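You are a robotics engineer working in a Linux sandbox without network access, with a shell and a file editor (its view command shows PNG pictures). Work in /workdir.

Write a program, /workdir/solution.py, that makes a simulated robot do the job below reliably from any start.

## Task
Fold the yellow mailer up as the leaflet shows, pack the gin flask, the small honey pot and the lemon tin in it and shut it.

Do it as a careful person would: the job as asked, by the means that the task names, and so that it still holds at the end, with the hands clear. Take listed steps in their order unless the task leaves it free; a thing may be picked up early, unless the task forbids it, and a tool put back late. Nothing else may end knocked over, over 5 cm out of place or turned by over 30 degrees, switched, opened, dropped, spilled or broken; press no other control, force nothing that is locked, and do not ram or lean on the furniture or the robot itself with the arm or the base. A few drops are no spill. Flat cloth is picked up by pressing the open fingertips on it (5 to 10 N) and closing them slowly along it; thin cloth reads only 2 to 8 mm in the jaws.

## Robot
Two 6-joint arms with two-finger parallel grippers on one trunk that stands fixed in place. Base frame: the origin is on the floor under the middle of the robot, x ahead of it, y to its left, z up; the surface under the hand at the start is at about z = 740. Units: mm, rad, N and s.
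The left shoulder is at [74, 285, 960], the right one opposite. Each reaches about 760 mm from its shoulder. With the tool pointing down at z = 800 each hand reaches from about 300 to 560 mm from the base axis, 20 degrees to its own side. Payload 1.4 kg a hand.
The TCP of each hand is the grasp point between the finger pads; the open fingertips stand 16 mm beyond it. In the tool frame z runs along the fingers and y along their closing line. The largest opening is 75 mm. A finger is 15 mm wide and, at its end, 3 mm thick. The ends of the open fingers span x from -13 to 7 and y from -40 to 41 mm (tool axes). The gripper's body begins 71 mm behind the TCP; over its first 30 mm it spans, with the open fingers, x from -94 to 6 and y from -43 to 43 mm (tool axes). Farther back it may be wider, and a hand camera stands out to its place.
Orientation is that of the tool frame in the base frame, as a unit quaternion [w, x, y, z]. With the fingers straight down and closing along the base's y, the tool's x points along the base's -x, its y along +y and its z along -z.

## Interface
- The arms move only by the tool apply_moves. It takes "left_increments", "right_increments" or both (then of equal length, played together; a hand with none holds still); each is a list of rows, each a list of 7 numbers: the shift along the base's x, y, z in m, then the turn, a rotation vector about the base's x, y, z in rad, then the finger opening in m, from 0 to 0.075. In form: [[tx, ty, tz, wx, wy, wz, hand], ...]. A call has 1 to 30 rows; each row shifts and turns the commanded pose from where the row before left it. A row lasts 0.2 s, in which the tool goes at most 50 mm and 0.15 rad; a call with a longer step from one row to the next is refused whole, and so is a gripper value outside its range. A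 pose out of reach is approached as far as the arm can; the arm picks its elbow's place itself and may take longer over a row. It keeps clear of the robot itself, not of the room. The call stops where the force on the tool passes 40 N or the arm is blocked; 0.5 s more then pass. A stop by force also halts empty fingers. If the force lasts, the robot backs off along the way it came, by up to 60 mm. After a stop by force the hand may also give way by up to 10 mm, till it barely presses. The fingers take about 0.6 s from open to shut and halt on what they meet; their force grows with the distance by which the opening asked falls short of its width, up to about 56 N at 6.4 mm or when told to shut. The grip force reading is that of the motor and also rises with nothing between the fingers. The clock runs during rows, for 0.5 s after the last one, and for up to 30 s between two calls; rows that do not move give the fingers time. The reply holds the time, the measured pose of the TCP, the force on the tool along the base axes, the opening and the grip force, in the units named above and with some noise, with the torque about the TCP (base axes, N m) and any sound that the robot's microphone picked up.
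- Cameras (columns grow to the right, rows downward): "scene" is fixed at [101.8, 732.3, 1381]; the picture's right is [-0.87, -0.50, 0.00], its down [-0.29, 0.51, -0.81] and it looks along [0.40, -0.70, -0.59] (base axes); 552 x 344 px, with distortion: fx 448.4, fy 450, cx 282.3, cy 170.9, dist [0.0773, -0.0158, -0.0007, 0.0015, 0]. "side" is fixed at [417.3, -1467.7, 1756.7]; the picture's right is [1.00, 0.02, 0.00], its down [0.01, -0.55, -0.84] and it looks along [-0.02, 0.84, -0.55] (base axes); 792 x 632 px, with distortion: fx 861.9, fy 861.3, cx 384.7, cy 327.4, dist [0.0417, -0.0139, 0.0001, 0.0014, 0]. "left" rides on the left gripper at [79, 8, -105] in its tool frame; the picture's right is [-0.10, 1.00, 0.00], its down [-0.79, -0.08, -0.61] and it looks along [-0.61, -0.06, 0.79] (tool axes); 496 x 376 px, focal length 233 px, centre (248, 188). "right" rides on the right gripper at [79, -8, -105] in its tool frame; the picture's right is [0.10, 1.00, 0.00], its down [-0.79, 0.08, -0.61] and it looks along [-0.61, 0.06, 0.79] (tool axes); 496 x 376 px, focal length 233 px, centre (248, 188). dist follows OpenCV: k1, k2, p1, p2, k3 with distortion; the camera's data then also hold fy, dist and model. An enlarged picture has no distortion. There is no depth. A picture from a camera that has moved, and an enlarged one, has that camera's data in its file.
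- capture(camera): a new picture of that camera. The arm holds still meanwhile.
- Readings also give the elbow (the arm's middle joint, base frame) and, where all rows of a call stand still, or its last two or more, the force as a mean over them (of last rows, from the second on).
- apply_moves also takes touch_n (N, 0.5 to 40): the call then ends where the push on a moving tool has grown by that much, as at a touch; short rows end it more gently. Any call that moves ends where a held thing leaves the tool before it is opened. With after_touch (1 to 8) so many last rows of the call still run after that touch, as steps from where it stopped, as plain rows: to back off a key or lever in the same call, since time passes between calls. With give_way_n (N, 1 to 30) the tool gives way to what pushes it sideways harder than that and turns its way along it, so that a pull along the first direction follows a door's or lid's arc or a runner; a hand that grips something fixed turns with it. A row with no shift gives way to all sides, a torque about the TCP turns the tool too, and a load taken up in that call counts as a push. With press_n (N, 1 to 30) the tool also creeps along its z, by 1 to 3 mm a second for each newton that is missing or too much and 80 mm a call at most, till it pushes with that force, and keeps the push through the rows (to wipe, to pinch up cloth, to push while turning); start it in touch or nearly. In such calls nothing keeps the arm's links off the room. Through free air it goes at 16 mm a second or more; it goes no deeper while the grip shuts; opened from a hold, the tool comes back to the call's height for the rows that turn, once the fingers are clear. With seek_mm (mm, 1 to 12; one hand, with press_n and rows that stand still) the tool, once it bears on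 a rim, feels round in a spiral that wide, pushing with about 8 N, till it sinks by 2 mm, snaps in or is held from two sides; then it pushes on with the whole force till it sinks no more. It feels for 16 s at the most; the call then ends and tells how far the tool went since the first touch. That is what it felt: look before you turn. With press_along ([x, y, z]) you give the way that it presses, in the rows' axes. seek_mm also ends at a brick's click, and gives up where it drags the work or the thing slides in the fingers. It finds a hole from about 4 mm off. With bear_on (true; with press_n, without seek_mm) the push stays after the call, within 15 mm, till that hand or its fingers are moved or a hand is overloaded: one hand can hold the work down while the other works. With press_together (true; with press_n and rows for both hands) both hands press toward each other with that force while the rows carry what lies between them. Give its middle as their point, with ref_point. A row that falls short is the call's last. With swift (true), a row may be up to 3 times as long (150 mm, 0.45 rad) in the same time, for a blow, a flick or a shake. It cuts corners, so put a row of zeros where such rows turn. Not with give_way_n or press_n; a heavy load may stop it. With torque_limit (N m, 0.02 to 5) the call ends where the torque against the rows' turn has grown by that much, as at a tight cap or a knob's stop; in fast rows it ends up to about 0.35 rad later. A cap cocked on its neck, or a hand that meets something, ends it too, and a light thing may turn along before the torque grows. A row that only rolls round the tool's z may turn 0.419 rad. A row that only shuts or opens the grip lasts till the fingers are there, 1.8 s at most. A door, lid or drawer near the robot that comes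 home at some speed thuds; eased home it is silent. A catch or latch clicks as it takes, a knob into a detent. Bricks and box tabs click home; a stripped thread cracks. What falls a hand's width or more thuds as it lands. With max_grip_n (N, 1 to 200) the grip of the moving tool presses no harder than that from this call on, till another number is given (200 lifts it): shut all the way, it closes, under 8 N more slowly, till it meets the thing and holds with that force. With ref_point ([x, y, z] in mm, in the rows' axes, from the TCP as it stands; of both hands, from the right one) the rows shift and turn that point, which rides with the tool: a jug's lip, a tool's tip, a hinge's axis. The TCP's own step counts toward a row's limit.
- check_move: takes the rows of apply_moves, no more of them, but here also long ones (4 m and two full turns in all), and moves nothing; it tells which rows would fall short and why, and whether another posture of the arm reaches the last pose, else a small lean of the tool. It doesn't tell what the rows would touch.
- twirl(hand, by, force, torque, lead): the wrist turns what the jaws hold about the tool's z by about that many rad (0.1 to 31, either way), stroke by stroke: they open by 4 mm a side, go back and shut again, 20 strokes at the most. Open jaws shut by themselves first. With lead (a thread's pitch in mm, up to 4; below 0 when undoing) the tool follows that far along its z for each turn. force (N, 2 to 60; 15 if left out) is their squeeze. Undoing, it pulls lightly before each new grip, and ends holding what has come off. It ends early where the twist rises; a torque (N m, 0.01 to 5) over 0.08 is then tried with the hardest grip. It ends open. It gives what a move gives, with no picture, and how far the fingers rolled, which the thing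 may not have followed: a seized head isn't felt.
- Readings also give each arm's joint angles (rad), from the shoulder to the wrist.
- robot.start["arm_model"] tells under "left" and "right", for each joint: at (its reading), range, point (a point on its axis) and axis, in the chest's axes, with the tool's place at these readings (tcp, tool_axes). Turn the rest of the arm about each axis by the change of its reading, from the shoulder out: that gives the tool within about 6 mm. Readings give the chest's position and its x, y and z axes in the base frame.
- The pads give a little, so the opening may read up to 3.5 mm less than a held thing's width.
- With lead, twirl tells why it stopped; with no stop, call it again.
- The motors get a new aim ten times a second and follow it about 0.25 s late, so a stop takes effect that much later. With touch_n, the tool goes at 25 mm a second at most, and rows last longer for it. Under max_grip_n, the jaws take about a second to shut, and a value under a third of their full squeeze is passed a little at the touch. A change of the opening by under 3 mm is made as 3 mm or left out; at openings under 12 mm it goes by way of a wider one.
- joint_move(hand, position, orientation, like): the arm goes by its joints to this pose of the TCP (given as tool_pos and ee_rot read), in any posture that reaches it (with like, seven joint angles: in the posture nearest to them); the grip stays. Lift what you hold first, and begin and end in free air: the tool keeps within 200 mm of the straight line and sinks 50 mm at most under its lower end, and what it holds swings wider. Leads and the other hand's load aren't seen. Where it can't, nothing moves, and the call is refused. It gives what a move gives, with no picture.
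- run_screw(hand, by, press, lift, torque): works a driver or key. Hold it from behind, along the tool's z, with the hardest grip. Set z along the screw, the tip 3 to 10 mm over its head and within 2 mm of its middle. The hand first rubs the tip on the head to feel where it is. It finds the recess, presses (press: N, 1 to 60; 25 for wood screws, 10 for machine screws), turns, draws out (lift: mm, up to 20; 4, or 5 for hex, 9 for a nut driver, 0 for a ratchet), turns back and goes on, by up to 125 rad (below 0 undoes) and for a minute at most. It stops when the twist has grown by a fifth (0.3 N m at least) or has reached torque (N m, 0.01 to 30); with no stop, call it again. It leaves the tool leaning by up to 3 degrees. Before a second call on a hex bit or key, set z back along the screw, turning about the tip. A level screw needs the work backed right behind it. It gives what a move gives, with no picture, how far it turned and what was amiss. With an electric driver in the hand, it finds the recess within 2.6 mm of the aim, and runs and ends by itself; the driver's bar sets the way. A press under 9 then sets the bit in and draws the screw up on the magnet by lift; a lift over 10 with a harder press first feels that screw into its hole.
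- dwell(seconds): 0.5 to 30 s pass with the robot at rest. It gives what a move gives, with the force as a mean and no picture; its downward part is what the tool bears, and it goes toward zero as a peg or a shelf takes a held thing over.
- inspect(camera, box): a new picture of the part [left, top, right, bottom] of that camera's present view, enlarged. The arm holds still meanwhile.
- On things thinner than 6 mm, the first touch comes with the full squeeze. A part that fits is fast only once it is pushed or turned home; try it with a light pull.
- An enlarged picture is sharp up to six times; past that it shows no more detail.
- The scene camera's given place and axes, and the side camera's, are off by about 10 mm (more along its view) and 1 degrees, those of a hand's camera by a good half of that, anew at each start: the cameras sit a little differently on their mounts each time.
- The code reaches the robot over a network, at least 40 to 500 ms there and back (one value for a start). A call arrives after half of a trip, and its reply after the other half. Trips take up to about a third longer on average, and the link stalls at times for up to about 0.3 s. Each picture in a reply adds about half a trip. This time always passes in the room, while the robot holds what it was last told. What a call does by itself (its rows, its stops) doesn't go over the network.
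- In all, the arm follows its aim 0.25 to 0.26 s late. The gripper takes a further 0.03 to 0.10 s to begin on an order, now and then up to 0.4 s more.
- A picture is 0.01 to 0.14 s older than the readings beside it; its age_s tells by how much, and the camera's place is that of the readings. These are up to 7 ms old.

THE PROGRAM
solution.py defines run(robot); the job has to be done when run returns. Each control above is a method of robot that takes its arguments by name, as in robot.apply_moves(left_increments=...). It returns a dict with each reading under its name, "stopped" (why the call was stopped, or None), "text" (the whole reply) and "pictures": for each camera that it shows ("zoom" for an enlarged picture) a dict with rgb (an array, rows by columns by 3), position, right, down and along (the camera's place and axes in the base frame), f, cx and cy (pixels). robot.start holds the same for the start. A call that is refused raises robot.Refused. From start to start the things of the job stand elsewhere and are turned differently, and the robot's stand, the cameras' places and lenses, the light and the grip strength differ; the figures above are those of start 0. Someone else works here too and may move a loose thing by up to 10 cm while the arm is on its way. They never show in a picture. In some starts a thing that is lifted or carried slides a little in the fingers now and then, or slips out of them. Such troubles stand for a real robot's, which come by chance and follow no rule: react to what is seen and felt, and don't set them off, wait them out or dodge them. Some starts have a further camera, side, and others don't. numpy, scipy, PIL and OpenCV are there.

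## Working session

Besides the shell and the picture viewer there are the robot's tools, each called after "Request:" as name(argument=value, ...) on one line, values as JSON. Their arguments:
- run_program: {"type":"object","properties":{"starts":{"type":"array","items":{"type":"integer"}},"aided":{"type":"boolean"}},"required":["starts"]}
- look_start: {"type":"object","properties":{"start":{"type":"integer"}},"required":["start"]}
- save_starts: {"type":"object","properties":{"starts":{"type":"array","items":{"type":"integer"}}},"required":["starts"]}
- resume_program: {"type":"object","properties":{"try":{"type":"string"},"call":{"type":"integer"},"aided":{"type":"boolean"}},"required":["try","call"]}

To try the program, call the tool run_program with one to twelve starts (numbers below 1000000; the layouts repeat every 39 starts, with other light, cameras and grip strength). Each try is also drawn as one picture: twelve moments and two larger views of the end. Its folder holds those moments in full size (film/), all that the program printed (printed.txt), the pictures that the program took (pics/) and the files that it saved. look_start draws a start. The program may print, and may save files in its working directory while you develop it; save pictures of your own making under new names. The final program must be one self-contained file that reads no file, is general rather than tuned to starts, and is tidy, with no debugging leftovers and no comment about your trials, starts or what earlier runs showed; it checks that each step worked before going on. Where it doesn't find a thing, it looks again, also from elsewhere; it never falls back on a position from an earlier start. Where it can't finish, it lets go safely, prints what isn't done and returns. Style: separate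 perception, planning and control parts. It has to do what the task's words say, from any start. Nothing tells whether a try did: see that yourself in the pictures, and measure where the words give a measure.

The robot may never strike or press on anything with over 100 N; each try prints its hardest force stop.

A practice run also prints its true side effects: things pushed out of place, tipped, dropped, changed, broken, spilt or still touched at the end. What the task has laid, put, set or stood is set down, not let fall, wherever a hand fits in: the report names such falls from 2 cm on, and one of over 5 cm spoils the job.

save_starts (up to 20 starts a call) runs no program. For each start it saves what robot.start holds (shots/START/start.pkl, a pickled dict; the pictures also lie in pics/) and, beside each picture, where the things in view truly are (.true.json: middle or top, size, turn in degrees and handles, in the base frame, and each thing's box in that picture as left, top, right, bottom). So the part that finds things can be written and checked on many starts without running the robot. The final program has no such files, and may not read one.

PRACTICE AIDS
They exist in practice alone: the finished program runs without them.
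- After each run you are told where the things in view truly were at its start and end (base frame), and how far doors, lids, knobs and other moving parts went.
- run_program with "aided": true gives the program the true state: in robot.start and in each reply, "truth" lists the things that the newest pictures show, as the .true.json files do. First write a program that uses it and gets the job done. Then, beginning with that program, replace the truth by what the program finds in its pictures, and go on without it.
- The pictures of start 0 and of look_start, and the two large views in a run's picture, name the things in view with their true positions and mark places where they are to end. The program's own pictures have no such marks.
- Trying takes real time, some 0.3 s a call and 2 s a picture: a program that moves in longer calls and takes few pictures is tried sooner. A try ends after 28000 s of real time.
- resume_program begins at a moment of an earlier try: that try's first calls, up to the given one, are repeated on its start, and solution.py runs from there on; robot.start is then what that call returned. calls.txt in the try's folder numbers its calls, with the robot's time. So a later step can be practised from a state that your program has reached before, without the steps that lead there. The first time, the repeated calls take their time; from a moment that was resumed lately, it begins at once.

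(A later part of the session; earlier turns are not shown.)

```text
truly, parts that move: yellow mailer right front ear turns from 90 (shut) to 0 (open) degrees: -0 at the start, -0 to 172 on the way, 87.4 at the end; yellow mailer tuck flap turns from 90 (shut) to 0 (open) degrees: -0 at the start, -0 to -0 on the way, -0 at the end; yellow mailer right outer wall turns from 90 (shut) to 0 (open) degrees: -0 at the start, -0 to 91.4 on the way, 51.8 at the end; yellow mailer front wall turns from 90 (shut) to 0 (open) degrees: 0 at the start, -1.2 to 92.5 on the way, 46.2 at the end; yellow mailer right wall top turns from 90 (shut) to 0 (open) degrees: -0 at the start, -0 to 60.4 on the way, 34 at the end; yellow mailer left lid wing turns from 90 (shut) to 0 (open) degrees: 0 at the start, 0 to 0.4 on the way, 0.2 at the end; yellow mailer lid turns from 90 (shut) to 0 (open) degrees: -0 at the start, -1.3 to 0.3 on the way, 0.1 at the end; yellow mailer right inner wall turns from 90 (shut) to 0 (open) degrees: -0 at the start, -0 to 125 on the way, 71.7 at the end

start 77: the program ran to its end; ended at 1216 s after 564 calls; force stops 0; side effects: none; picture: runs/133_start77/film.png
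truly, at the start (base frame, mm): yellow mailer middle [339.0, 33.0, 741.0], turned -86.0 degrees; gin flask middle [399.0, 345.0, 751.0], turned 65.0 degrees; yellow mailer inside top [343.0, 34.0, 743.0], turned -86.0 degrees; small honey pot middle [262.0, -262.0, 756.0], turned -39.0 degrees; lemon tin middle [561.0, -165.0, 749.0], turned 61.0 degrees; yellow mailer left outer wall middle [331.0, 156.0, 741.0], turned to -0.0 degrees (shut 90.0, open 0.0); yellow mailer left front ear middle [250.0, 141.0, 741.0], turned to -0.0 degrees (shut 90.0, open 0.0); yellow mailer front wall middle [257.0, 27.0, 741.0], turned to 0.0 degrees (shut 90.0, open 0.0); yellow mailer left wall top middle [328.0, 188.0, 741.0], turned to 0.0 degrees (shut 90.0, open 0.0); yellow mailer right wall top middle [350.0, -121.0, 741.0], turned to 0.0 degrees (shut 90.0, open 0.0); yellow mailer right inner wall middle [353.0, -153.0, 741.0], turned to 0.0 degrees (shut 90.0, open 0.0); yellow mailer right outer wall middle [348.0, -89.0, 741.0], turned to -0.0 degrees (shut 90.0, open 0.0); yellow mailer right front ear middle [266.0, -86.0, 741.0], turned to -0.0 degrees (shut 90.0, open 0.0); yellow mailer left back ear middle [413.0, 152.0, 741.0], turned to 0.0 degrees (shut 90.0, open 0.0); yellow mailer left inner wall middle [326.0, 220.0, 741.0], turned to 0.0 degrees (shut 90.0, open 0.0); yellow mailer back wall middle [422.0, 39.0, 741.0], turned to -0.0 degrees (shut 90.0, open 0.0)
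truly, at the end (base frame, mm): yellow mailer middle [409.0, 22.0, 741.0], turned -80.0 degrees; gin flask middle [399.0, 345.0, 751.0], turned 65.0 degrees; yellow mailer inside top [413.0, 23.0, 743.0], turned -80.0 degrees; small honey pot middle [262.0, -262.0, 756.0], turned -39.0 degrees; lemon tin middle [391.0, -367.0, 749.0], turned 60.0 degrees; yellow mailer right inner wall middle [436.0, -123.0, 789.0], turned to 60.4 degrees (shut 90.0, open 0.0); yellow mailer right front ear middle [372.0, -75.0, 778.0], turned to 92.5 degrees (shut 90.0, open 0.0); yellow mailer left front ear middle [338.0, 106.0, 777.0], turned to 75.9 degrees (shut 90.0, open 0.0); yellow mailer left inner wall middle [376.0, 203.0, 755.0], turned to 2.4 degrees (shut 90.0, open 0.0); yellow mailer left back ear middle [448.0, 125.0, 778.0], turned to 80.4 degrees (shut 90.0, open 0.0); yellow mailer right wall top middle [437.0, -127.0, 759.0], turned to 27.9 degrees (shut 90.0, open 0.0); yellow mailer left wall top middle [381.0, 174.0, 743.0], turned to 18.4 degrees (shut 90.0, open 0.0); yellow mailer left lid wing middle [520.0, 147.0, 821.0], turned to 0.2 degrees (shut 90.0, open 0.0); yellow mailer left outer wall middle [387.0, 143.0, 742.0], turned to 0.6 degrees (shut 90.0, open 0.0); yellow mailer right outer wall middle [431.0, -97.0, 749.0], turned to 15.5 degrees (shut 90.0, open 0.0); yellow mailer right back ear middle [481.0, -56.0, 778.0], turned to 90.7 degrees (shut 90.0, open 0.0)
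truly, parts that move: yellow mailer left outer wall turns from 90 (shut) to 0 (open) degrees: -0 at the start, -0 to 3.7 on the way, 0.6 at the end; yellow mailer left front ear turns from 90 (shut) to 0 (open) degrees: -0 at the start, -0 to 172 on the way, 75.9 at the end; yellow mailer front wall turns from 90 (shut) to 0 (open) degrees: 0 at the start, 0 to 92.6 on the way, 48.6 at the end; yellow mailer left wall top turns from 90 (shut) to 0 (open) degrees: 0 at the start, 0 to 46.7 on the way, 18.4 at the end; yellow mailer right wall top turns from 90 (shut) to 0 (open) degrees: 0 at the start, 0 to 60.4 on the way, 27.9 at the end; yellow mailer right inner wall turns from 90 (shut) to 0 (open) degrees: 0 at the start, -0.9 to 126.3 on the way, 60.4 at the end; yellow mailer right outer wall turns from 90 (shut) to 0 (open) degrees: -0 at the start, -0.1 to 91.2 on the way, 15.5 at the end; yellow mailer right front ear turns from 90 (shut) to 0 (open) degrees: -0 at the start, -0 to 172 on the way, 92.5 at the end

start 51: the program ran to its end; ended at 925 s after 415 calls; force stops 0; side effects: none; picture: runs/133_start51/film.png
truly, at the start (base frame, mm): yellow mailer middle [394.0, 69.0, 741.0], turned -101.0 degrees; gin flask middle [431.0, 491.0, 751.0], turned -18.0 degrees; yellow mailer inside top [398.0, 69.0, 743.0], turned -101.0 degrees; small honey pot middle [466.0, -341.0, 756.0], turned 50.0 degrees; lemon tin middle [426.0, -219.0, 749.0], turned -16.0 degrees; yellow mailer right inner wall middle [360.0, -114.0, 741.0], turned to 0.0 degrees (shut 90.0, open 0.0); yellow mailer right wall top middle [366.0, -83.0, 741.0], turned to 0.0 degrees (shut 90.0, open 0.0); yellow mailer right outer wall middle [372.0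, -51.0, 741.0], turned to -0.0 degrees (shut 90.0, open 0.0); yellow mailer right front ear middle [293.0, -27.0, 741.0], turned to -0.0 degrees (shut 90.0, open 0.0); yellow mailer left front ear middle [335.0, 196.0, 741.0], turned to -0.0 degrees (shut 90.0, open 0.0); yellow mailer front wall middle [313.0, 85.0, 741.0], turned to -0.0 degrees (shut 90.0, open 0.0); yellow mailer right back ear middle [453.0, -57.0, 741.0], turned to 0.0 degrees (shut 90.0, open 0.0); yellow mailer left outer wall middle [417.0, 190.0, 741.0], turned to -0.0 degrees (shut 90.0, open 0.0); yellow mailer left wall top middle [423.0, 222.0, 741.0], turned to 0.0 degrees (shut 90.0, open 0.0); yellow mailer left inner wall middle [429.0, 253.0, 741.0], turned to 0.0 degrees (shut 90.0, open 0.0); yellow mailer left back ear middle [495.0, 166.0, 741.0], turned to 0.0 degrees (shut 90.0, open 0.0)
truly, at the end (base frame, mm): yellow mailer middle [405.0, 0.0, 741.0], turned -85.0 degrees; gin flask middle [431.0, 491.0, 751.0], turned -18.0 degrees; yellow mailer inside top [409.0, 0.0, 743.0], turned -85.0 degrees; small honey pot middle [466.0, -341.0, 756.0], turned 50.0 degrees; lemon tin middle [368.0, -382.0, 749.0], turned -13.0 degrees; yellow mailer right inner wall middle [415.0, -116.0, 815.0], turned to 71.7 degrees (shut 90.0, open 0.0); yellow mailer right wall top middle [416.0, -132.0, 789.0], turned to 5.4 degrees (shut 90.0, open 0.0); yellow mailer left front ear middle [344.0, 88.0, 778.0], turned to 82.5 degrees (shut 90.0, open 0.0); yellow mailer right front ear middle [360.0, -92.0, 778.0], turned to 95.5 degrees (shut 90.0, open 0.0); yellow mailer left inner wall middle [389.0, 184.0, 754.0], turned to 2.3 degrees (shut 90.0, open 0.0); yellow mailer right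 outer wall middle [415.0, -111.0, 764.0], turned to 50.6 degrees (shut 90.0, open 0.0); yellow mailer left back ear middle [454.0, 100.0, 777.0], turned to 76.7 degrees (shut 90.0, open 0.0); yellow mailer left wall top middle [391.0, 154.0, 743.0], turned to 16.9 degrees (shut 90.0, open 0.0); yellow mailer left outer wall middle [394.0, 122.0, 742.0], turned to 0.6 degrees (shut 90.0, open 0.0); yellow mailer left lid wing middle [529.0, 114.0, 819.0], turned to 0.1 degrees (shut 90.0, open 0.0); yellow mailer right back ear middle [470.0, -85.0, 778.0], turned to 89.3 degrees (shut 90.0, open 0.0)
truly, parts that move: yellow mailer right inner wall turns from 90 (shut) to 0 (open) degrees: 0 at the start, -0.1 to 124.9 on the way, 71.7 at the end; yellow mailer right wall top turns from 90 (shut) to 0 (open) degrees: 0 at the start, -8.8 to 60.7 on the way, 5.4 at the end; yellow mailer right outer wall turns from 90 (shut) to 0 (open) degrees: -0 at the start, -0 to 91.2 on the way, 50.6 at the end; yellow mailer right front ear turns from 90 (shut) to 0 (open) degrees: -0 at the start, -0 to 172 on the way, 95.5 at the end; yellow mailer left front ear turns from 90 (shut) to 0 (open) degrees: -0 at the start, -0 to 172 on the way, 82.5 at the end; yellow mailer front wall turns from 90 (shut) to 0 (open) degrees: -0 at the start, -0 to 92.6 on the way, 52 at the end; yellow mailer right back ear turns from 90 (shut) to 0 (open) degrees: 0 at the start, 0 to 172 on the way, 89.3 at the end; yellow mailer left outer wall turns from 90 (shut) to 0 (open) degrees: -0 at the start, -0 to 4.6 on the way, 0.6 at the end

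start 65: the program ran to its end; ended at 1063 s after 495 calls; force stops 0; side effects: none; picture: runs/133_start65/film.png
truly, at the start (base frame, mm): yellow mailer middle [440.0, -12.0, 741.0], turned -90.0 degrees; gin flask middle [458.0, 438.0, 751.0], turned 159.0 degrees; yellow mailer inside top [444.0, -12.0, 743.0], turned -90.0 degrees; small honey pot middle [481.0, -294.0, 756.0], turned 135.0 degrees; lemon tin middle [652.0, -184.0, 749.0], turned -98.0 degrees; yellow mailer left front ear middle [357.0, 101.0, 741.0], turned to -0.0 degrees (shut 90.0, open 0.0); yellow mailer left inner wall middle [439.0, 175.0, 741.0], turned to 0.0 degrees (shut 90.0, open 0.0); yellow mailer left wall top middle [439.0, 143.0, 741.0], turned to 0.0 degrees (shut 90.0, open 0.0); yellow mailer left outer wall middle [439.0, 110.0, 741.0], turned to -0.0 degrees (shut 90.0, open 0.0); yellow mailer right front ear middle [359.0, -126.0, 741.0], turned to -0.0 degrees (shut 90.0, open 0.0); yellow mailer left back ear middle [521.0, 102.0, 741.0], turned to 0.0 degrees (shut 90.0, open 0.0); yellow mailer front wall middle [357.0, -13.0, 741.0], turned to -0.0 degrees (shut 90.0, open 0.0); yellow mailer right outer wall middle [441.0, -135.0, 741.0], turned to -0.0 degrees (shut 90.0, open 0.0); yellow mailer right wall top middle [441.0, -167.0, 741.0], turned to 0.0 degrees (shut 90.0, open 0.0); yellow mailer right inner wall middle [441.0, -199.0, 741.0], turned to 0.0 degrees (shut 90.0, open 0.0); yellow mailer back wall middle [523.0, -12.0, 741.0], turned to -0.0 degrees (shut 90.0, open 0.0)
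truly, at the end (base frame, mm): yellow mailer middle [406.0, 1.0, 741.0], turned -86.0 degrees; gin flask middle [458.0, 438.0, 751.0], turned 159.0 degrees; yellow mailer inside top [410.0, 1.0, 743.0], turned -86.0 degrees; small honey pot middle [481.0, -294.0, 756.0], turned 135.0 degrees; lemon tin middle [397.0, -381.0, 749.0], turned -97.0 degrees; yellow mailer right inner wall middle [416.0, -149.0, 789.0], turned to 58.3 degrees (shut 90.0, open 0.0); yellow mailer right front ear middle [359.0, -90.0, 778.0], turned to 95.3 degrees (shut 90.0, open 0.0); yellow mailer left front ear middle [345.0, 93.0, 777.0], turned to 75.9 degrees (shut 90.0, open 0.0); yellow mailer left inner wall middle [393.0, 178.0, 769.0], turned to 3.9 degrees (shut 90.0, open 0.0); yellow mailer right wall top middle [417.0, -151.0, 758.0], turned to 26.3 degrees (shut 90.0, open 0.0); yellow mailer left wall top middle [395.0, 155.0, 748.0], turned to 33.5 degrees (shut 90.0, open 0.0); yellow mailer left back ear middle [455.0, 100.0, 778.0], turned to 78.1 degrees (shut 90.0, open 0.0); yellow mailer left outer wall middle [397.0, 123.0, 744.0], turned to 4.3 degrees (shut 90.0, open 0.0); yellow mailer right outer wall middle [414.0, -120.0, 749.0], turned to 14.4 degrees (shut 90.0, open 0.0); yellow mailer right back ear middle [468.0, -88.0, 778.0], turned to 82.5 degrees (shut 90.0, open 0.0); yellow mailer left lid wing middle [528.0, 113.0, 822.0], turned to 0.1 degrees (shut 90.0, open 0.0)
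truly, parts that move: yellow mailer left front ear turns from 90 (shut) to 0 (open) degrees: -0 at the start, -0 to 172 on the way, 75.9 at the end; yellow mailer left inner wall turns from 90 (shut) to 0 (open) degrees: 0 at the start, 0 to 18.2 on the way, 3.9 at the end; yellow mailer left wall top turns from 90 (shut) to 0 (open) degrees: 0 at the start, 0 to 68.4 on the way, 33.5 at the end; yellow mailer left outer wall turns from 90 (shut) to 0 (open) degrees: -0 at the start, -0 to 18.8 on the way, 4.3 at the end; yellow mailer right front ear turns from 90 (shut) to 0 (open) degrees: -0 at the start, -0 to 172 on the way, 95.3 at the end; yellow mailer left back ear turns from 90 (shut) to 0 (open) degrees: 0 at the start, 0 to 172 on the way, 78.1 at the end; yellow mailer front wall turns from 90 (shut) to 0 (open) degrees: -0 at the start, -0.3 to 92.6 on the way, 50.9 at the end; yellow mailer right outer wall turns from 90 (shut) to 0 (open) degrees: -0 at the start, -0 to 91.2 on the way, 14.4 at the end

start 42: the program ran to its end; ended at 1180 s after 515 calls; force stops 0; side effects: none; picture: runs/133_start42/film.png
truly, at the start (base frame, mm): yellow mailer middle [313.0, -54.0, 741.0], turned -86.0 degrees; gin flask middle [350.0, 309.0, 751.0], turned -67.0 degrees; yellow mailer inside top [317.0, -54.0, 743.0], turned -86.0 degrees; small honey pot middle [252.0, -378.0, 756.0], turned 10.0 degrees; lemon tin middle [386.0, -423.0, 749.0], turned 128.0 degrees; yellow mailer left outer wall middle [305.0, 68.0, 741.0], turned to -0.0 degrees (shut 90.0, open 0.0); yellow mailer left front ear middle [224.0, 54.0, 741.0], turned to -0.0 degrees (shut 90.0, open 0.0); yellow mailer front wall middle [230.0, -60.0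, 741.0], turned to 0.0 degrees (shut 90.0, open 0.0); yellow mailer left wall top middle [303.0, 100.0, 741.0], turned to 0.0 degrees (shut 90.0, open 0.0); yellow mailer left back ear middle [387.0, 64.0, 741.0], turned to 0.0 degrees (shut 90.0, open 0.0); yellow mailer back wall middle [396.0, -49.0, 741.0], turned to -0.0 degrees (shut 90.0, open 0.0); yellow mailer left inner wall middle [301.0, 132.0, 741.0], turned to 0.0 degrees (shut 90.0, open 0.0); yellow mailer right front ear middle [239.0, -173.0, 741.0], turned to -0.0 degrees (shut 90.0, open 0.0); yellow mailer right outer wall middle [321.0, -177.0, 741.0], turned to -0.0 degrees (shut 90.0, open 0.0); yellow mailer right inner wall middle [325.0, -241.0, 741.0], turned to 0.0 degrees (shut 90.0, open 0.0); yellow mailer right wall top middle [323.0, -209.0, 741.0], turned to 0.0 degrees (shut 90.0, open 0.0)
truly, at the end (base frame, mm): yellow mailer middle [440.0, -49.0, 741.0], turned -109.0 degrees; gin flask middle [350.0, 309.0, 751.0], turned -67.0 degrees; yellow mailer inside top [444.0, -50.0, 743.0], turned -109.0 degrees; small honey pot middle [252.0, -378.0, 756.0], turned 10.0 degrees; lemon tin middle [386.0, -423.0, 749.0], turned 128.0 degrees; yellow mailer left front ear middle [418.0, 59.0, 777.0], turned to 76.1 degrees (shut 90.0, open 0.0); yellow mailer left inner wall middle [485.0, 86.0, 798.0], turned to 55.9 degrees (shut 90.0, open 0.0); yellow mailer right inner wall middle [381.0, -223.0, 755.0], turned to 13.8 degrees (shut 90.0, open 0.0); yellow mailer right front ear middle [357.0, -121.0, 778.0], turned to 78.7 degrees (shut 90.0, open 0.0); yellow mailer right back ear middle [463.0, -158.0, 777.0], turned to 76.2 degrees (shut 90.0, open 0.0); yellow mailer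 right wall top middle [391.0, -196.0, 743.0], turned to 10.5 degrees (shut 90.0, open 0.0); yellow mailer right lid wing middle [532.0, -189.0, 821.0], turned to -1.0 degrees (shut 90.0, open 0.0); yellow mailer left wall top middle [487.0, 92.0, 768.0], turned to 26.5 degrees (shut 90.0, open 0.0); yellow mailer right outer wall middle [401.0, -165.0, 742.0], turned to 0.6 degrees (shut 90.0, open 0.0); yellow mailer front wall middle [370.0, -26.0, 763.0], turned to 48.0 degrees (shut 90.0, open 0.0); yellow mailer left outer wall middle [478.0, 65.0, 753.0], turned to 24.2 degrees (shut 90.0, open 0.0)
truly, parts that move: yellow mailer left outer wall turns from 90 (shut) to 0 (open) degrees: -0 at the start, -0 to 93.9 on the way, 24.2 at the end; yellow mailer left front ear turns from 90 (shut) to 0 (open) degrees: -0 at the start, -0 to 172 on the way, 76.1 at the end; yellow mailer front wall turns from 90 (shut) to 0 (open) degrees: 0 at the start, 0 to 92.5 on the way, 48 at the end; yellow mailer left wall top turns from 90 (shut) to 0 (open) degrees: 0 at the start, 0 to 60.5 on the way, 26.5 at the end; yellow mailer left back ear turns from 90 (shut) to 0 (open) degrees: 0 at the start, 0 to 172 on the way, 88.1 at the end; yellow mailer back wall turns from 90 (shut) to 0 (open) degrees: -0 at the start, -0.3 to 90.9 on the way, 45.7 at the end; yellow mailer left inner wall turns from 90 (shut) to 0 (open) degrees: 0 at the start, 0 to 125 on the way, 55.9 at the end; yellow mailer right front ear turns from 90 (shut) to 0 (open) degrees: -0 at the start, -0 to 172 on the way, 78.7 at the end

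start 78: the program ran to its end; ended at 1060 s after 519 calls; force stops 0; side effects: none; picture: runs/133_start78/film.png
truly, at the start (base frame, mm): yellow mailer middle [398.0, -63.0, 741.0], turned -98.0 degrees; gin flask middle [425.0, 259.0, 751.0], turned 180.0 degrees; yellow mailer inside top [402.0, -63.0, 743.0], turned -98.0 degrees; small honey pot middle [303.0, -439.0, 756.0], turned 156.0 degrees; lemon tin middle [421.0, -387.0, 749.0], turned 136.0 degrees; yellow mailer left front ear middle [334.0, 62.0, 741.0], turned to -0.0 degrees (shut 90.0, open 0.0); yellow mailer front wall middle [317.0, -50.0, 741.0], turned to 0.0 degrees (shut 90.0, open 0.0); yellow mailer left outer wall middle [416.0, 59.0, 741.0], turned to -0.0 degrees (shut 90.0, open 0.0); yellow mailer left wall top middle [421.0, 91.0, 741.0], turned to 0.0 degrees (shut 90.0, open 0.0); yellow mailer right inner wall middle [371.0, -247.0, 741.0], turned to 0.0 degrees (shut 90.0, open 0.0); yellow mailer right wall top middle [376.0, -216.0, 741.0], turned to 0.0 degrees (shut 90.0, open 0.0); yellow mailer right front ear middle [301.0, -163.0, 741.0], turned to -0.0 degrees (shut 90.0, open 0.0); yellow mailer left inner wall middle [426.0, 122.0, 741.0], turned to 0.0 degrees (shut 90.0, open 0.0); yellow mailer right outer wall middle [381.0, -184.0, 741.0], turned to -0.0 degrees (shut 90.0, open 0.0); yellow mailer right back ear middle [463.0, -187.0, 741.0], turned to 0.0 degrees (shut 90.0, open 0.0); yellow mailer left back ear middle [496.0, 38.0, 741.0], turned to 0.0 degrees (shut 90.0, open 0.0)
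truly, at the end (base frame, mm): yellow mailer middle [408.0, 9.0, 741.0], turned -74.0 degrees; gin flask middle [361.0, 377.0, 751.0], turned -104.0 degrees; yellow mailer inside top [411.0, 10.0, 743.0], turned -74.0 degrees; small honey pot middle [303.0, -439.0, 756.0], turned 156.0 degrees; lemon tin middle [421.0, -387.0, 749.0], turned 136.0 degrees; yellow mailer right front ear middle [378.0, -90.0, 778.0], turned to 95.0 degrees (shut 90.0, open 0.0); yellow mailer right inner wall middle [447.0, -133.0, 786.0], turned to 65.1 degrees (shut 90.0, open 0.0); yellow mailer left front ear middle [328.0, 86.0, 777.0], turned to 75.6 degrees (shut 90.0, open 0.0); yellow mailer left inner wall middle [358.0, 187.0, 754.0], turned to 3.3 degrees (shut 90.0, open 0.0); yellow mailer left back ear middle [437.0, 117.0, 777.0], turned to 75.1 degrees (shut 90.0, open 0.0); yellow mailer left lid wing middle [509.0, 145.0, 819.0], turned to 0.0 degrees (shut 90.0, open 0.0); yellow mailer left wall top middle [366.0, 158.0, 743.0], turned to 16.5 degrees (shut 90.0, open 0.0); yellow mailer right wall top middle [449.0, -138.0, 757.0], turned to 27.1 degrees (shut 90.0, open 0.0); yellow mailer left outer wall middle [375.0, 127.0, 742.0], turned to 0.5 degrees (shut 90.0, open 0.0); yellow mailer right outer wall middle [440.0, -108.0, 748.0], turned to 13.0 degrees (shut 90.0, open 0.0); yellow mailer front wall middle [337.0, -11.0, 763.0], turned to 47.2 degrees (shut 90.0, open 0.0)
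truly, parts that move: yellow mailer left front ear turns from 90 (shut) to 0 (open) degrees: -0 at the start, -0 to 172 on the way, 75.6 at the end; yellow mailer front wall turns from 90 (shut) to 0 (open) degrees: 0 at the start, 0 to 92.5 on the way, 47.2 at the end; yellow mailer left outer wall turns from 90 (shut) to 0 (open) degrees: -0 at the start, -0 to 3.6 on the way, 0.5 at the end; yellow mailer left wall top turns from 90 (shut) to 0 (open) degrees: 0 at the start, 0 to 41.2 on the way, 16.5 at the end; yellow mailer right inner wall turns from 90 (shut) to 0 (open) degrees: 0 at the start, 0 to 124.3 on the way, 65.1 at the end; yellow mailer right wall top turns from 90 (shut) to 0 (open) degrees: 0 at the start, 0 to 60.5 on the way, 27.1 at the end; yellow mailer right front ear turns from 90 (shut) to 0 (open) degrees: -0 at the start, -0 to 172 on the way, 95 at the end; yellow mailer left inner wall turns from 90 (shut) to 0 (open) degrees: 0 at the start, 0 to 16.9 on the way, 3.3 at the end

start 100: the program ran to its end; ended at 1421 s after 639 calls; force stops 0; side effects: none; picture: runs/133_start100/film.png
truly, at the start (base frame, mm): yellow mailer middle [405.0, 83.0, 741.0], turned -64.0 degrees; gin flask middle [432.0, 406.0, 751.0], turned 91.0 degrees; yellow mailer inside top [409.0, 85.0, 743.0], turned -64.0 degrees; small honey pot middle [593.0, -43.0, 756.0], turned -107.0 degrees; lemon tin middle [363.0, -242.0, 749.0], turned 29.0 degrees; yellow mailer left inner wall middle [323.0, 250.0, 741.0], turned to 0.0 degrees (shut 90.0, open 0.0); yellow mailer left wall top middle [337.0, 222.0, 741.0], turned to 0.0 degrees (shut 90.0, open 0.0); yellow mailer right front ear middle [382.0, -55.0, 741.0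], turned to -0.0 degrees (shut 90.0, open 0.0); yellow mailer left back ear middle [429.0, 221.0, 741.0], turned to 0.0 degrees (shut 90.0, open 0.0); yellow mailer left outer wall middle [351.0, 193.0, 741.0], turned to -0.0 degrees (shut 90.0, open 0.0); yellow mailer front wall middle [331.0, 46.0, 741.0], turned to 0.0 degrees (shut 90.0, open 0.0); yellow mailer left lid wing middle [508.0, 248.0, 741.0], turned to 0.0 degrees (shut 90.0, open 0.0); yellow mailer left front ear middle [282.0, 149.0, 741.0], turned to -0.0 degrees (shut 90.0, open 0.0); yellow mailer right outer wall middle [459.0, -27.0, 741.0], turned to -0.0 degrees (shut 90.0, open 0.0); yellow mailer right wall top middle [473.0, -56.0, 741.0], turned to 0.0 degrees (shut 90.0, open 0.0); yellow mailer right inner wall middle [487.0, -85.0, 741.0], turned to 0.0 degrees (shut 90.0, open 0.0)
truly, at the end (base frame, mm): yellow mailer middle [401.0, -11.0, 741.0], turned -94.0 degrees; gin flask middle [423.0, -34.0, 754.0], turned -4.0 degrees; small honey pot middle [373.0, -47.0, 759.0], turned -125.0 degrees; lemon tin middle [388.0, 37.0, 752.0], turned -14.0 degrees; yellow mailer left wall top middle [407.0, 79.0, 800.0], turned to 81.1 degrees (shut 90.0, open 0.0); yellow mailer right wall top middle [394.0, -101.0, 800.0], turned to 80.2 degrees (shut 90.0, open 0.0); yellow mailer left front ear middle [377.0, 81.0, 769.0], turned to 89.5 degrees (shut 90.0, open 0.0); yellow mailer left lid wing middle [407.0, 70.0, 776.0], turned to 92.3 degrees (shut 90.0, open 0.0); yellow mailer left outer wall middle [407.0, 83.0, 771.0], turned to 89.6 degrees (shut 90.0, open 0.0); yellow mailer right lid wing middle [396.0, -91.0, 776.0], turned to 93.2 degrees (shut 90.0, open 0.0); yellow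 mailer left inner wall middle [407.0, 76.0, 772.0], turned to 98.1 degrees (shut 90.0, open 0.0); yellow mailer right outer wall middle [394.0, -104.0, 771.0], turned to 89.6 degrees (shut 90.0, open 0.0); yellow mailer right inner wall middle [395.0, -97.0, 772.0], turned to 99.0 degrees (shut 90.0, open 0.0); yellow mailer left back ear middle [437.0, 77.0, 769.0], turned to 89.5 degrees (shut 90.0, open 0.0); yellow mailer lid middle [401.0, -11.0, 797.0], turned to 91.1 degrees (shut 90.0, open 0.0); yellow mailer front wall middle [347.0, -7.0, 770.0], turned to 89.1 degrees (shut 90.0, open 0.0)
truly, parts that move: yellow mailer left inner wall turns from 90 (shut) to 0 (open) degrees: 0 at the start, 0 to 106.9 on the way, 98.1 at the end; yellow mailer left wall top turns from 90 (shut) to 0 (open) degrees: 0 at the start, 0 to 99.3 on the way, 81.1 at the end; yellow mailer right front ear turns from 90 (shut) to 0 (open) degrees: -0 at the start, -0 to 172 on the way, 89.5 at the end; yellow mailer left back ear turns from 90 (shut) to 0 (open) degrees: 0 at the start, 0 to 172 on the way, 89.5 at the end; yellow mailer left outer wall turns from 90 (shut) to 0 (open) degrees: -0 at the start, -0 to 90.5 on the way, 89.6 at the end; yellow mailer front wall turns from 90 (shut) to 0 (open) degrees: 0 at the start, 0 to 92.5 on the way, 89.1 at the end; yellow mailer left lid wing turns from 90 (shut) to 0 (open) degrees: 0 at the start, -0.1 to 172 on the way, 92.3 at the end; yellow mailer left front ear turns from 90 (shut) to 0 (open) degrees: -0 at the start, -0 to 172 on the way, 89.5 at the end

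start 103: the program ran to its end; ended at 800 s after 296 calls; force stops 0; side effects: none; picture: runs/133_start103/film.png
truly, at the start (base frame, mm): yellow mailer middle [331.0, -172.0, 741.0], turned -89.0 degrees; gin flask middle [286.0, 160.0, 751.0], turned 114.0 degrees; yellow mailer inside top [335.0, -172.0, 743.0], turned -89.0 degrees; small honey pot middle [444.0, -496.0, 756.0], turned 71.0 degrees; lemon tin middle [279.0, -503.0, 749.0], turned -50.0 degrees; yellow mailer left front ear middle [249.0, -60.0, 741.0], turned to -0.0 degrees (shut 90.0, open 0.0); yellow mailer left wall top middle [330.0, -18.0, 741.0], turned to 0.0 degrees (shut 90.0, open 0.0); yellow mailer left inner wall middle [330.0, 14.0, 741.0], turned to 0.0 degrees (shut 90.0, open 0.0); yellow mailer left outer wall middle [330.0, -50.0, 741.0], turned to -0.0 degrees (shut 90.0, open 0.0); yellow mailer left back ear middle [412.0, -58.0, 741.0], turned to 0.0 degrees (shut 90.0, open 0.0); yellow mailer right front ear middle [251.0, -287.0, 741.0], turned to -0.0 degrees (shut 90.0, open 0.0); yellow mailer front wall middle [249.0, -173.0, 741.0], turned to 0.0 degrees (shut 90.0, open 0.0); yellow mailer right wall top middle [333.0, -327.0, 741.0], turned to 0.0 degrees (shut 90.0, open 0.0); yellow mailer right inner wall middle [333.0, -359.0, 741.0], turned to 0.0 degrees (shut 90.0, open 0.0); yellow mailer right outer wall middle [333.0, -295.0, 741.0], turned to -0.0 degrees (shut 90.0, open 0.0); yellow mailer right back ear middle [414.0, -285.0, 741.0], turned to 0.0 degrees (shut 90.0, open 0.0)
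truly, at the end (base frame, mm): yellow mailer middle [384.0, -130.0, 742.0], turned -80.0 degrees; gin flask middle [286.0, 160.0, 751.0], turned 114.0 degrees; yellow mailer inside top [388.0, -129.0, 743.0], turned -80.0 degrees; small honey pot middle [444.0, -496.0, 756.0], turned 71.0 degrees; lemon tin middle [279.0, -503.0, 749.0], turned -50.0 degrees; yellow mailer right front ear middle [345.0, -229.0, 778.0], turned to 89.4 degrees (shut 90.0, open 0.0); yellow mailer left front ear middle [312.0, -52.0, 778.0], turned to 89.7 degrees (shut 90.0, open 0.0); yellow mailer left inner wall middle [350.0, 52.0, 751.0], turned to 2.4 degrees (shut 90.0, open 0.0); yellow mailer left wall top middle [356.0, 22.0, 743.0], turned to 13.9 degrees (shut 90.0, open 0.0); yellow mailer right inner wall middle [417.0, -311.0, 755.0], turned to 5.6 degrees (shut 90.0, open 0.0); yellow mailer left outer wall middle [361.0, -10.0, 742.0], turned to 0.0 degrees (shut 90.0, open 0.0); yellow mailer right wall top middle [412.0, -282.0, 743.0], turned to 16.6 degrees (shut 90.0, open 0.0); yellow mailer right outer wall middle [406.0, -251.0, 742.0], turned to 0.6 degrees (shut 90.0, open 0.0); yellow mailer left back ear middle [448.0, -29.0, 765.0], turned to 95.0 degrees (shut 90.0, open 0.0); yellow mailer front wall middle [311.0, -144.0, 762.0], turned to 45.9 degrees (shut 90.0, open 0.0); yellow mailer right back ear middle [480.0, -204.0, 765.0], turned to 89.9 degrees (shut 90.0, open 0.0)
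truly, parts that move: yellow mailer left front ear turns from 90 (shut) to 0 (open) degrees: -0 at the start, -0 to 172 on the way, 89.7 at the end; yellow mailer left wall top turns from 90 (shut) to 0 (open) degrees: 0 at the start, 0 to 36.9 on the way, 13.9 at the end; yellow mailer left inner wall turns from 90 (shut) to 0 (open) degrees: 0 at the start, 0 to 16.3 on the way, 2.4 at the end; yellow mailer left outer wall turns from 90 (shut) to 0 (open) degrees: -0 at the start, -0 to 4.7 on the way, 0 at the end; yellow mailer left back ear turns from 90 (shut) to 0 (open) degrees: 0 at the start, 0 to 172 on the way, 95 at the end; yellow mailer right front ear turns from 90 (shut) to 0 (open) degrees: -0 at the start, -0 to 172 on the way, 89.4 at the end; yellow mailer front wall turns from 90 (shut) to 0 (open) degrees: 0 at the start, -0.1 to 92.5 on the way, 45.9 at the end; yellow mailer right wall top turns from 90 (shut) to 0 (open) degrees: 0 at the start, 0 to 42.4 on the way, 16.6 at the end

start 106: the program ran to its end; ended at 981 s after 438 calls; force stops 0; side effects: none; picture: runs/133_start106/film.png
truly, at the start (base frame, mm): yellow mailer middle [474.0, 3.0, 741.0], turned -81.0 degrees; gin flask middle [329.0, 405.0, 751.0], turned 36.0 degrees; yellow mailer inside top [478.0, 4.0, 743.0], turned -81.0 degrees; small honey pot middle [297.0, -264.0, 756.0], turned 32.0 degrees; lemon tin middle [279.0, -26.0, 749.0], turned 77.0 degrees; yellow mailer left front ear middle [375.0, 102.0, 741.0], turned to -0.0 degrees (shut 90.0, open 0.0); yellow mailer left inner wall middle [444.0, 187.0, 741.0], turned to 0.0 degrees (shut 90.0, open 0.0); yellow mailer right front ear middle [412.0, -122.0, 741.0],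 turned to -0.0 degrees (shut 90.0, open 0.0); yellow mailer front wall middle [393.0, -10.0, 741.0], turned to 0.0 degrees (shut 90.0, open 0.0); yellow mailer left wall top middle [449.0, 156.0, 741.0], turned to 0.0 degrees (shut 90.0, open 0.0); yellow mailer left outer wall middle [454.0, 124.0, 741.0], turned to -0.0 degrees (shut 90.0, open 0.0); yellow mailer right outer wall middle [494.0, -118.0, 741.0], turned to -0.0 degrees (shut 90.0, open 0.0); yellow mailer right wall top middle [500.0, -150.0, 741.0], turned to 0.0 degrees (shut 90.0, open 0.0); yellow mailer left back ear middle [536.0, 128.0, 741.0], turned to 0.0 degrees (shut 90.0, open 0.0); yellow mailer right inner wall middle [505.0, -181.0, 741.0], turned to 0.0 degrees (shut 90.0, open 0.0); yellow mailer right back ear middle [573.0, -96.0, 741.0], turned to 0.0 degrees (shut 90.0, open 0.0)
truly, at the end (base frame, mm): yellow mailer middle [420.0, -13.0, 741.0], turned -88.0 degrees; gin flask middle [329.0, 405.0, 751.0], turned 36.0 degrees; yellow mailer inside top [424.0, -13.0, 743.0], turned -88.0 degrees; small honey pot middle [297.0, -264.0, 756.0], turned 32.0 degrees; lemon tin middle [367.0, -385.0, 749.0], turned 47.0 degrees; yellow mailer right inner wall middle [426.0, -163.0, 790.0], turned to 56.1 degrees (shut 90.0, open 0.0); yellow mailer right front ear middle [370.0, -106.0, 778.0], turned to 88.8 degrees (shut 90.0, open 0.0); yellow mailer left front ear middle [362.0, 80.0, 778.0], turned to 77.5 degrees (shut 90.0, open 0.0); yellow mailer right wall top middle [426.0, -165.0, 759.0], turned to 26.4 degrees (shut 90.0, open 0.0); yellow mailer left inner wall middle [413.0, 171.0, 753.0], turned to 1.8 degrees (shut 90.0, open 0.0); yellow mailer left wall top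 middle [414.0, 141.0, 743.0], turned to 17.1 degrees (shut 90.0, open 0.0); yellow mailer left back ear middle [474.0, 85.0, 777.0], turned to 76.2 degrees (shut 90.0, open 0.0); yellow mailer right outer wall middle [425.0, -134.0, 749.0], turned to 15.5 degrees (shut 90.0, open 0.0); yellow mailer left outer wall middle [415.0, 109.0, 742.0], turned to 0.1 degrees (shut 90.0, open 0.0); yellow mailer right back ear middle [482.0, -102.0, 778.0], turned to 85.7 degrees (shut 90.0, open 0.0); yellow mailer left lid wing middle [551.0, 95.0, 818.0], turned to 0.2 degrees (shut 90.0, open 0.0)
truly, parts that move: yellow mailer left front ear turns from 90 (shut) to 0 (open) degrees: -0 at the start, -0 to 172 on the way, 77.5 at the end; yellow mailer left inner wall turns from 90 (shut) to 0 (open) degrees: 0 at the start, 0 to 15.9 on the way, 1.8 at the end; yellow mailer right front ear turns from 90 (shut) to 0 (open) degrees: -0 at the start, -0 to 172 on the way, 88.8 at the end; yellow mailer front wall turns from 90 (shut) to 0 (open) degrees: 0 at the start, -0.1 to 92.6 on the way, 49.2 at the end; yellow mailer left wall top turns from 90 (shut) to 0 (open) degrees: 0 at the start, 0 to 43.7 on the way, 17.1 at the end; yellow mailer left outer wall turns from 90 (shut) to 0 (open) degrees: -0 at the start, -0 to 3.5 on the way, 0.1 at the end; yellow mailer right outer wall turns from 90 (shut) to 0 (open) degrees: -0 at the start, -0 to 91.2 on the way, 15.5 at the end; yellow mailer right wall top turns from 90 (shut) to 0 (open) degrees: 0 at the start, 0 to 60.4 on the way, 26.4 at the end

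start 96: the program ran to its end; ended at 1141 s after 530 calls; force stops 0; side effects: none; picture: runs/133_start96/film.png
truly, at the start (base frame, mm): yellow mailer middle [441.0, -104.0, 741.0], turned -85.0 degrees; gin flask middle [408.0, 312.0, 751.0], turned 60.0 degrees; yellow mailer inside top [445.0, -103.0, 743.0], turned -85.0 degrees; small honey pot middle [512.0, -345.0, 756.0], turned 71.0 degrees; lemon tin middle [346.0, -357.0, 749.0], turned 134.0 degrees; yellow mailer left front ear middle [349.0, 2.0, 741.0], turned to -0.0 degrees (shut 90.0, open 0.0); yellow mailer left inner wall middle [423.0, 82.0, 741.0], turned to 0.0 degrees (shut 90.0, open 0.0); yellow mailer left wall top middle [426.0, 51.0, 741.0], turned to 0.0 degrees (shut 90.0, open 0.0); yellow mailer left outer wall middle [429.0, 18.0, 741.0], turned to -0.0 degrees (shut 90.0, open 0.0); yellow mailer front wall middle [359.0, -111.0, 741.0], turned to 0.0 degrees (shut 90.0, open 0.0); yellow mailer left back ear middle [512.0, 17.0, 741.0], turned to 0.0 degrees (shut 90.0, open 0.0); yellow mailer back wall middle [524.0, -96.0, 741.0], turned to -0.0 degrees (shut 90.0, open 0.0); yellow mailer left lid wing middle [596.0, 15.0, 741.0], turned to 0.0 degrees (shut 90.0, open 0.0); yellow mailer right front ear middle [371.0, -224.0, 741.0], turned to -0.0 degrees (shut 90.0, open 0.0); yellow mailer lid middle [605.0, -88.0, 741.0], turned to -0.0 degrees (shut 90.0, open 0.0); yellow mailer right outer wall middle [453.0, -226.0, 741.0], turned to -0.0 degrees (shut 90.0, open 0.0)
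truly, at the end (base frame, mm): yellow mailer middle [421.0, -18.0, 741.0], turned -96.0 degrees; gin flask middle [408.0, 312.0, 751.0], turned 60.0 degrees; yellow mailer inside top [425.0, -18.0, 743.0], turned -96.0 degrees; small honey pot middle [454.0, -383.0, 756.0], turned 71.0 degrees; lemon tin middle [346.0, -357.0, 749.0], turned 134.0 degrees; yellow mailer left inner wall middle [436.0, 127.0, 788.0], turned to 63.2 degrees (shut 90.0, open 0.0); yellow mailer left front ear middle [379.0, 76.0, 778.0], turned to 92.9 degrees (shut 90.0, open 0.0); yellow mailer right front ear middle [360.0, -105.0, 778.0], turned to 83.5 degrees (shut 90.0, open 0.0); yellow mailer right inner wall middle [402.0, -202.0, 754.0], turned to 2.0 degrees (shut 90.0, open 0.0); yellow mailer left wall top middle [437.0, 133.0, 759.0], turned to 28.9 degrees (shut 90.0, open 0.0); yellow mailer right back ear middle [467.0, -118.0, 777.0], turned to 78.3 degrees (shut 90.0, open 0.0); yellow mailer right wall top middle [405.0, -172.0, 743.0], turned to 16.9 degrees (shut 90.0, open 0.0); yellow mailer left outer wall middle [434.0, 103.0, 749.0], turned to 14.7 degrees (shut 90.0, open 0.0); yellow mailer right outer wall middle [408.0, -140.0, 742.0], turned to 0.5 degrees (shut 90.0, open 0.0); yellow mailer right lid wing middle [541.0, -134.0, 821.0], turned to 0.0 degrees (shut 90.0, open 0.0); yellow mailer left back ear middle [487.0, 71.0, 777.0], turned to 76.3 degrees (shut 90.0, open 0.0)
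truly, parts that move: yellow mailer left front ear turns from 90 (shut) to 0 (open) degrees: -0 at the start, -0 to 172 on the way, 92.9 at the end; yellow mailer left inner wall turns from 90 (shut) to 0 (open) degrees: 0 at the start, -0.1 to 129.5 on the way, 63.2 at the end; yellow mailer left wall top turns from 90 (shut) to 0 (open) degrees: 0 at the start, 0 to 60.4 on the way, 28.9 at the end; yellow mailer left outer wall turns from 90 (shut) to 0 (open) degrees: -0 at the start, -0 to 92.7 on the way, 14.7 at the end; yellow mailer front wall turns from 90 (shut) to 0 (open) degrees: 0 at the start, -0.2 to 92.5 on the way, 52.6 at the end; yellow mailer left back ear turns from 90 (shut) to 0 (open) degrees: 0 at the start, 0 to 172 on the way, 76.3 at the end; yellow mailer back wall turns from 90 (shut) to 0 (open) degrees: -0 at the start, -0 to 90.3 on the way, 45.9 at the end; yellow mailer left lid wing turns from 90 (shut) to 0 (open) degrees: 0 at the start, 0 to 0.3 on the way, 0.2 at the end
```

```bash
cd /workdir; for s in 73 74 75 77 51 65 42 78 100 103 106 96; do echo "== $s"; grep "PRINT Setb" runs/133_start$s/log.txt | cut -c31-150 | uniq -c | head -4; done; grep -A6 "DO lock_first" runs/133_start77/log.txt | cut -c1-260 | head -12; diff <(sed -n '/^def stand_walls/,/^def crease_side/p' runs/131_start67/solution.py) <(sed -n '/^def stand_walls/,/^def crease_side/p' solution.py)
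```

```text
== 73
      1 lock the first side: the inner wall did not roll over.
      1 lock the first side: the tabs did not click.
      1 lock the first side: the front wall did not stay up.
      1 lock the first side: stopped in row 3 (left hand): the arm was blocked; the commanded pose is now the measured one.
== 74
      4 crease the ears and flaps: no way was found to crease the ears and flaps.
== 75
      1 lock the first side: the inner wall did not roll over.
      1 lock the first side: the tabs did not click.
      2 lock the first side: the front wall did not stay up.
== 77
      1 lock the first side: the inner wall did not roll over.
      3 lock the first side: the tabs did not click.
== 51
      1 crease the ears and flaps: the fingers missed the tin.
      1 lock the first side: the inner wall did not roll over.
      1 lock the first side: the tabs did not click.
      1 lock the first side: the inner wall did not roll over.
== 65
      1 lock the first side: the inner wall did not roll over.
      2 lock the first side: the tabs did not click.
      1 lock the first side: the mailer is not as expected.
== 42
      1 lock the first side: the inner wall did not roll over.
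      1 lock the first side: the tabs did not click.
      1 lock the first side: the front wall did not stay up.
      1 lock the first side: the mailer is not as expected.
== 78
      1 lock the first side: the front wall did not stay up.
      1 lock the first side: the inner wall did not roll over.
      2 lock the first side: the tabs did not click.
== 100
== 103
      4 lock the first side: no way was found to lock the first side.
== 106
      1 lock the first side: the inner wall did not roll over.
      1 lock the first side: the tabs did not click.
      1 lock the first side: the front wall did not stay up.
      1 lock the first side: the mailer is not as expected.
== 96
      1 lock the first side: the inner wall did not roll over.
      1 lock the first side: the tabs did not click.
      1 lock the first side: the inner wall did not roll over.
      1 lock the first side: the tabs did not click.
251 DO lock_first_side s=1 s=[(45, 43), (52, 90)] s=25 0.3s
PRINT Setback while trying to lock the first side: the inner wall did not roll over.
   at ['lock_first_side:2231', 'roll_side:2195', 'require:1653'] front=50 back=88 feR=91 beR=111 oR=91 tR=8 iR=98 feL=90 beL=80 tL=18
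 319 v74 STOCK q0.95 [409.  -5. -88.] err[ 2.6 -2.4 -0.4] beR=89/96 | front=50 back=43 feR=86 beR=96 oR=52 tR=21 iR=55 feL=90 beL=81 tL=18 
319 DO lock_first_side s=1 s=[(45, 43), (52, 90)] s=25 0.2s
344 STOP in row 2 (right hand): the held thing left the tool; the commanded  [] squeeze_side:2208<roll_side:2196<lock_first_side:2231
PRINT Setback while trying to lock the first side: the tabs did not click.
   at ['lock_first_side:2231', 'roll_side:2196', 'require:1653'] front=89 back=88 feR=90 beR=90 oR=90 tR=52 iR=115 feL=90 beL=82 tL=18
 396 v80 STOCK q0.96 [397.   3. -89.] err[ 3.4 -1.4 -0.4] tR=46/32 iR=57/71 | front=50 back=46 feR=82 beR=84 oR=52 tR=32 iR=71 feL=91 beL=83 tL=18 
396 DO lock_first_side s=1 s=[(45, 43), (52, 90)] s=42 0.2s
  416 v84 look roll_side r q0.40/126 d[ 0.6 -0.3  0.9] tip[0. 0. 0.] err[ -1.7 -12.1  -4.4] oR=83/6 tR=43/24 feL=90/83 beL=81/70
PRINT Setback while trying to lock the first side: the tabs did not click.
2c2,5
<     """Stand both walls up. The holder ends holding a back ear, and the front wall's ear wedged beside it."""
---
>     """Stand both walls up. The holder ends holding a back ear, and the front wall's ear wedged beside it.
> 
>     The back wall stays a shade short of upright, or the side wall's top would land on it.
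>     """
9c12
<     swing_wall(holder, 1, 90.5, 4, SPLAY)
---
>     swing_wall(holder, 1, 89.5, 4, SPLAY)
12d14
<     worker.expect({'back': 88})
14a17,19
>     if worker.angle('back') > 89.6:
>         holder.move(holder.now.swung(54 * Y, X, 88.5 - worker.angle('back')))
>         holder.expect({'back': 88.5})
```

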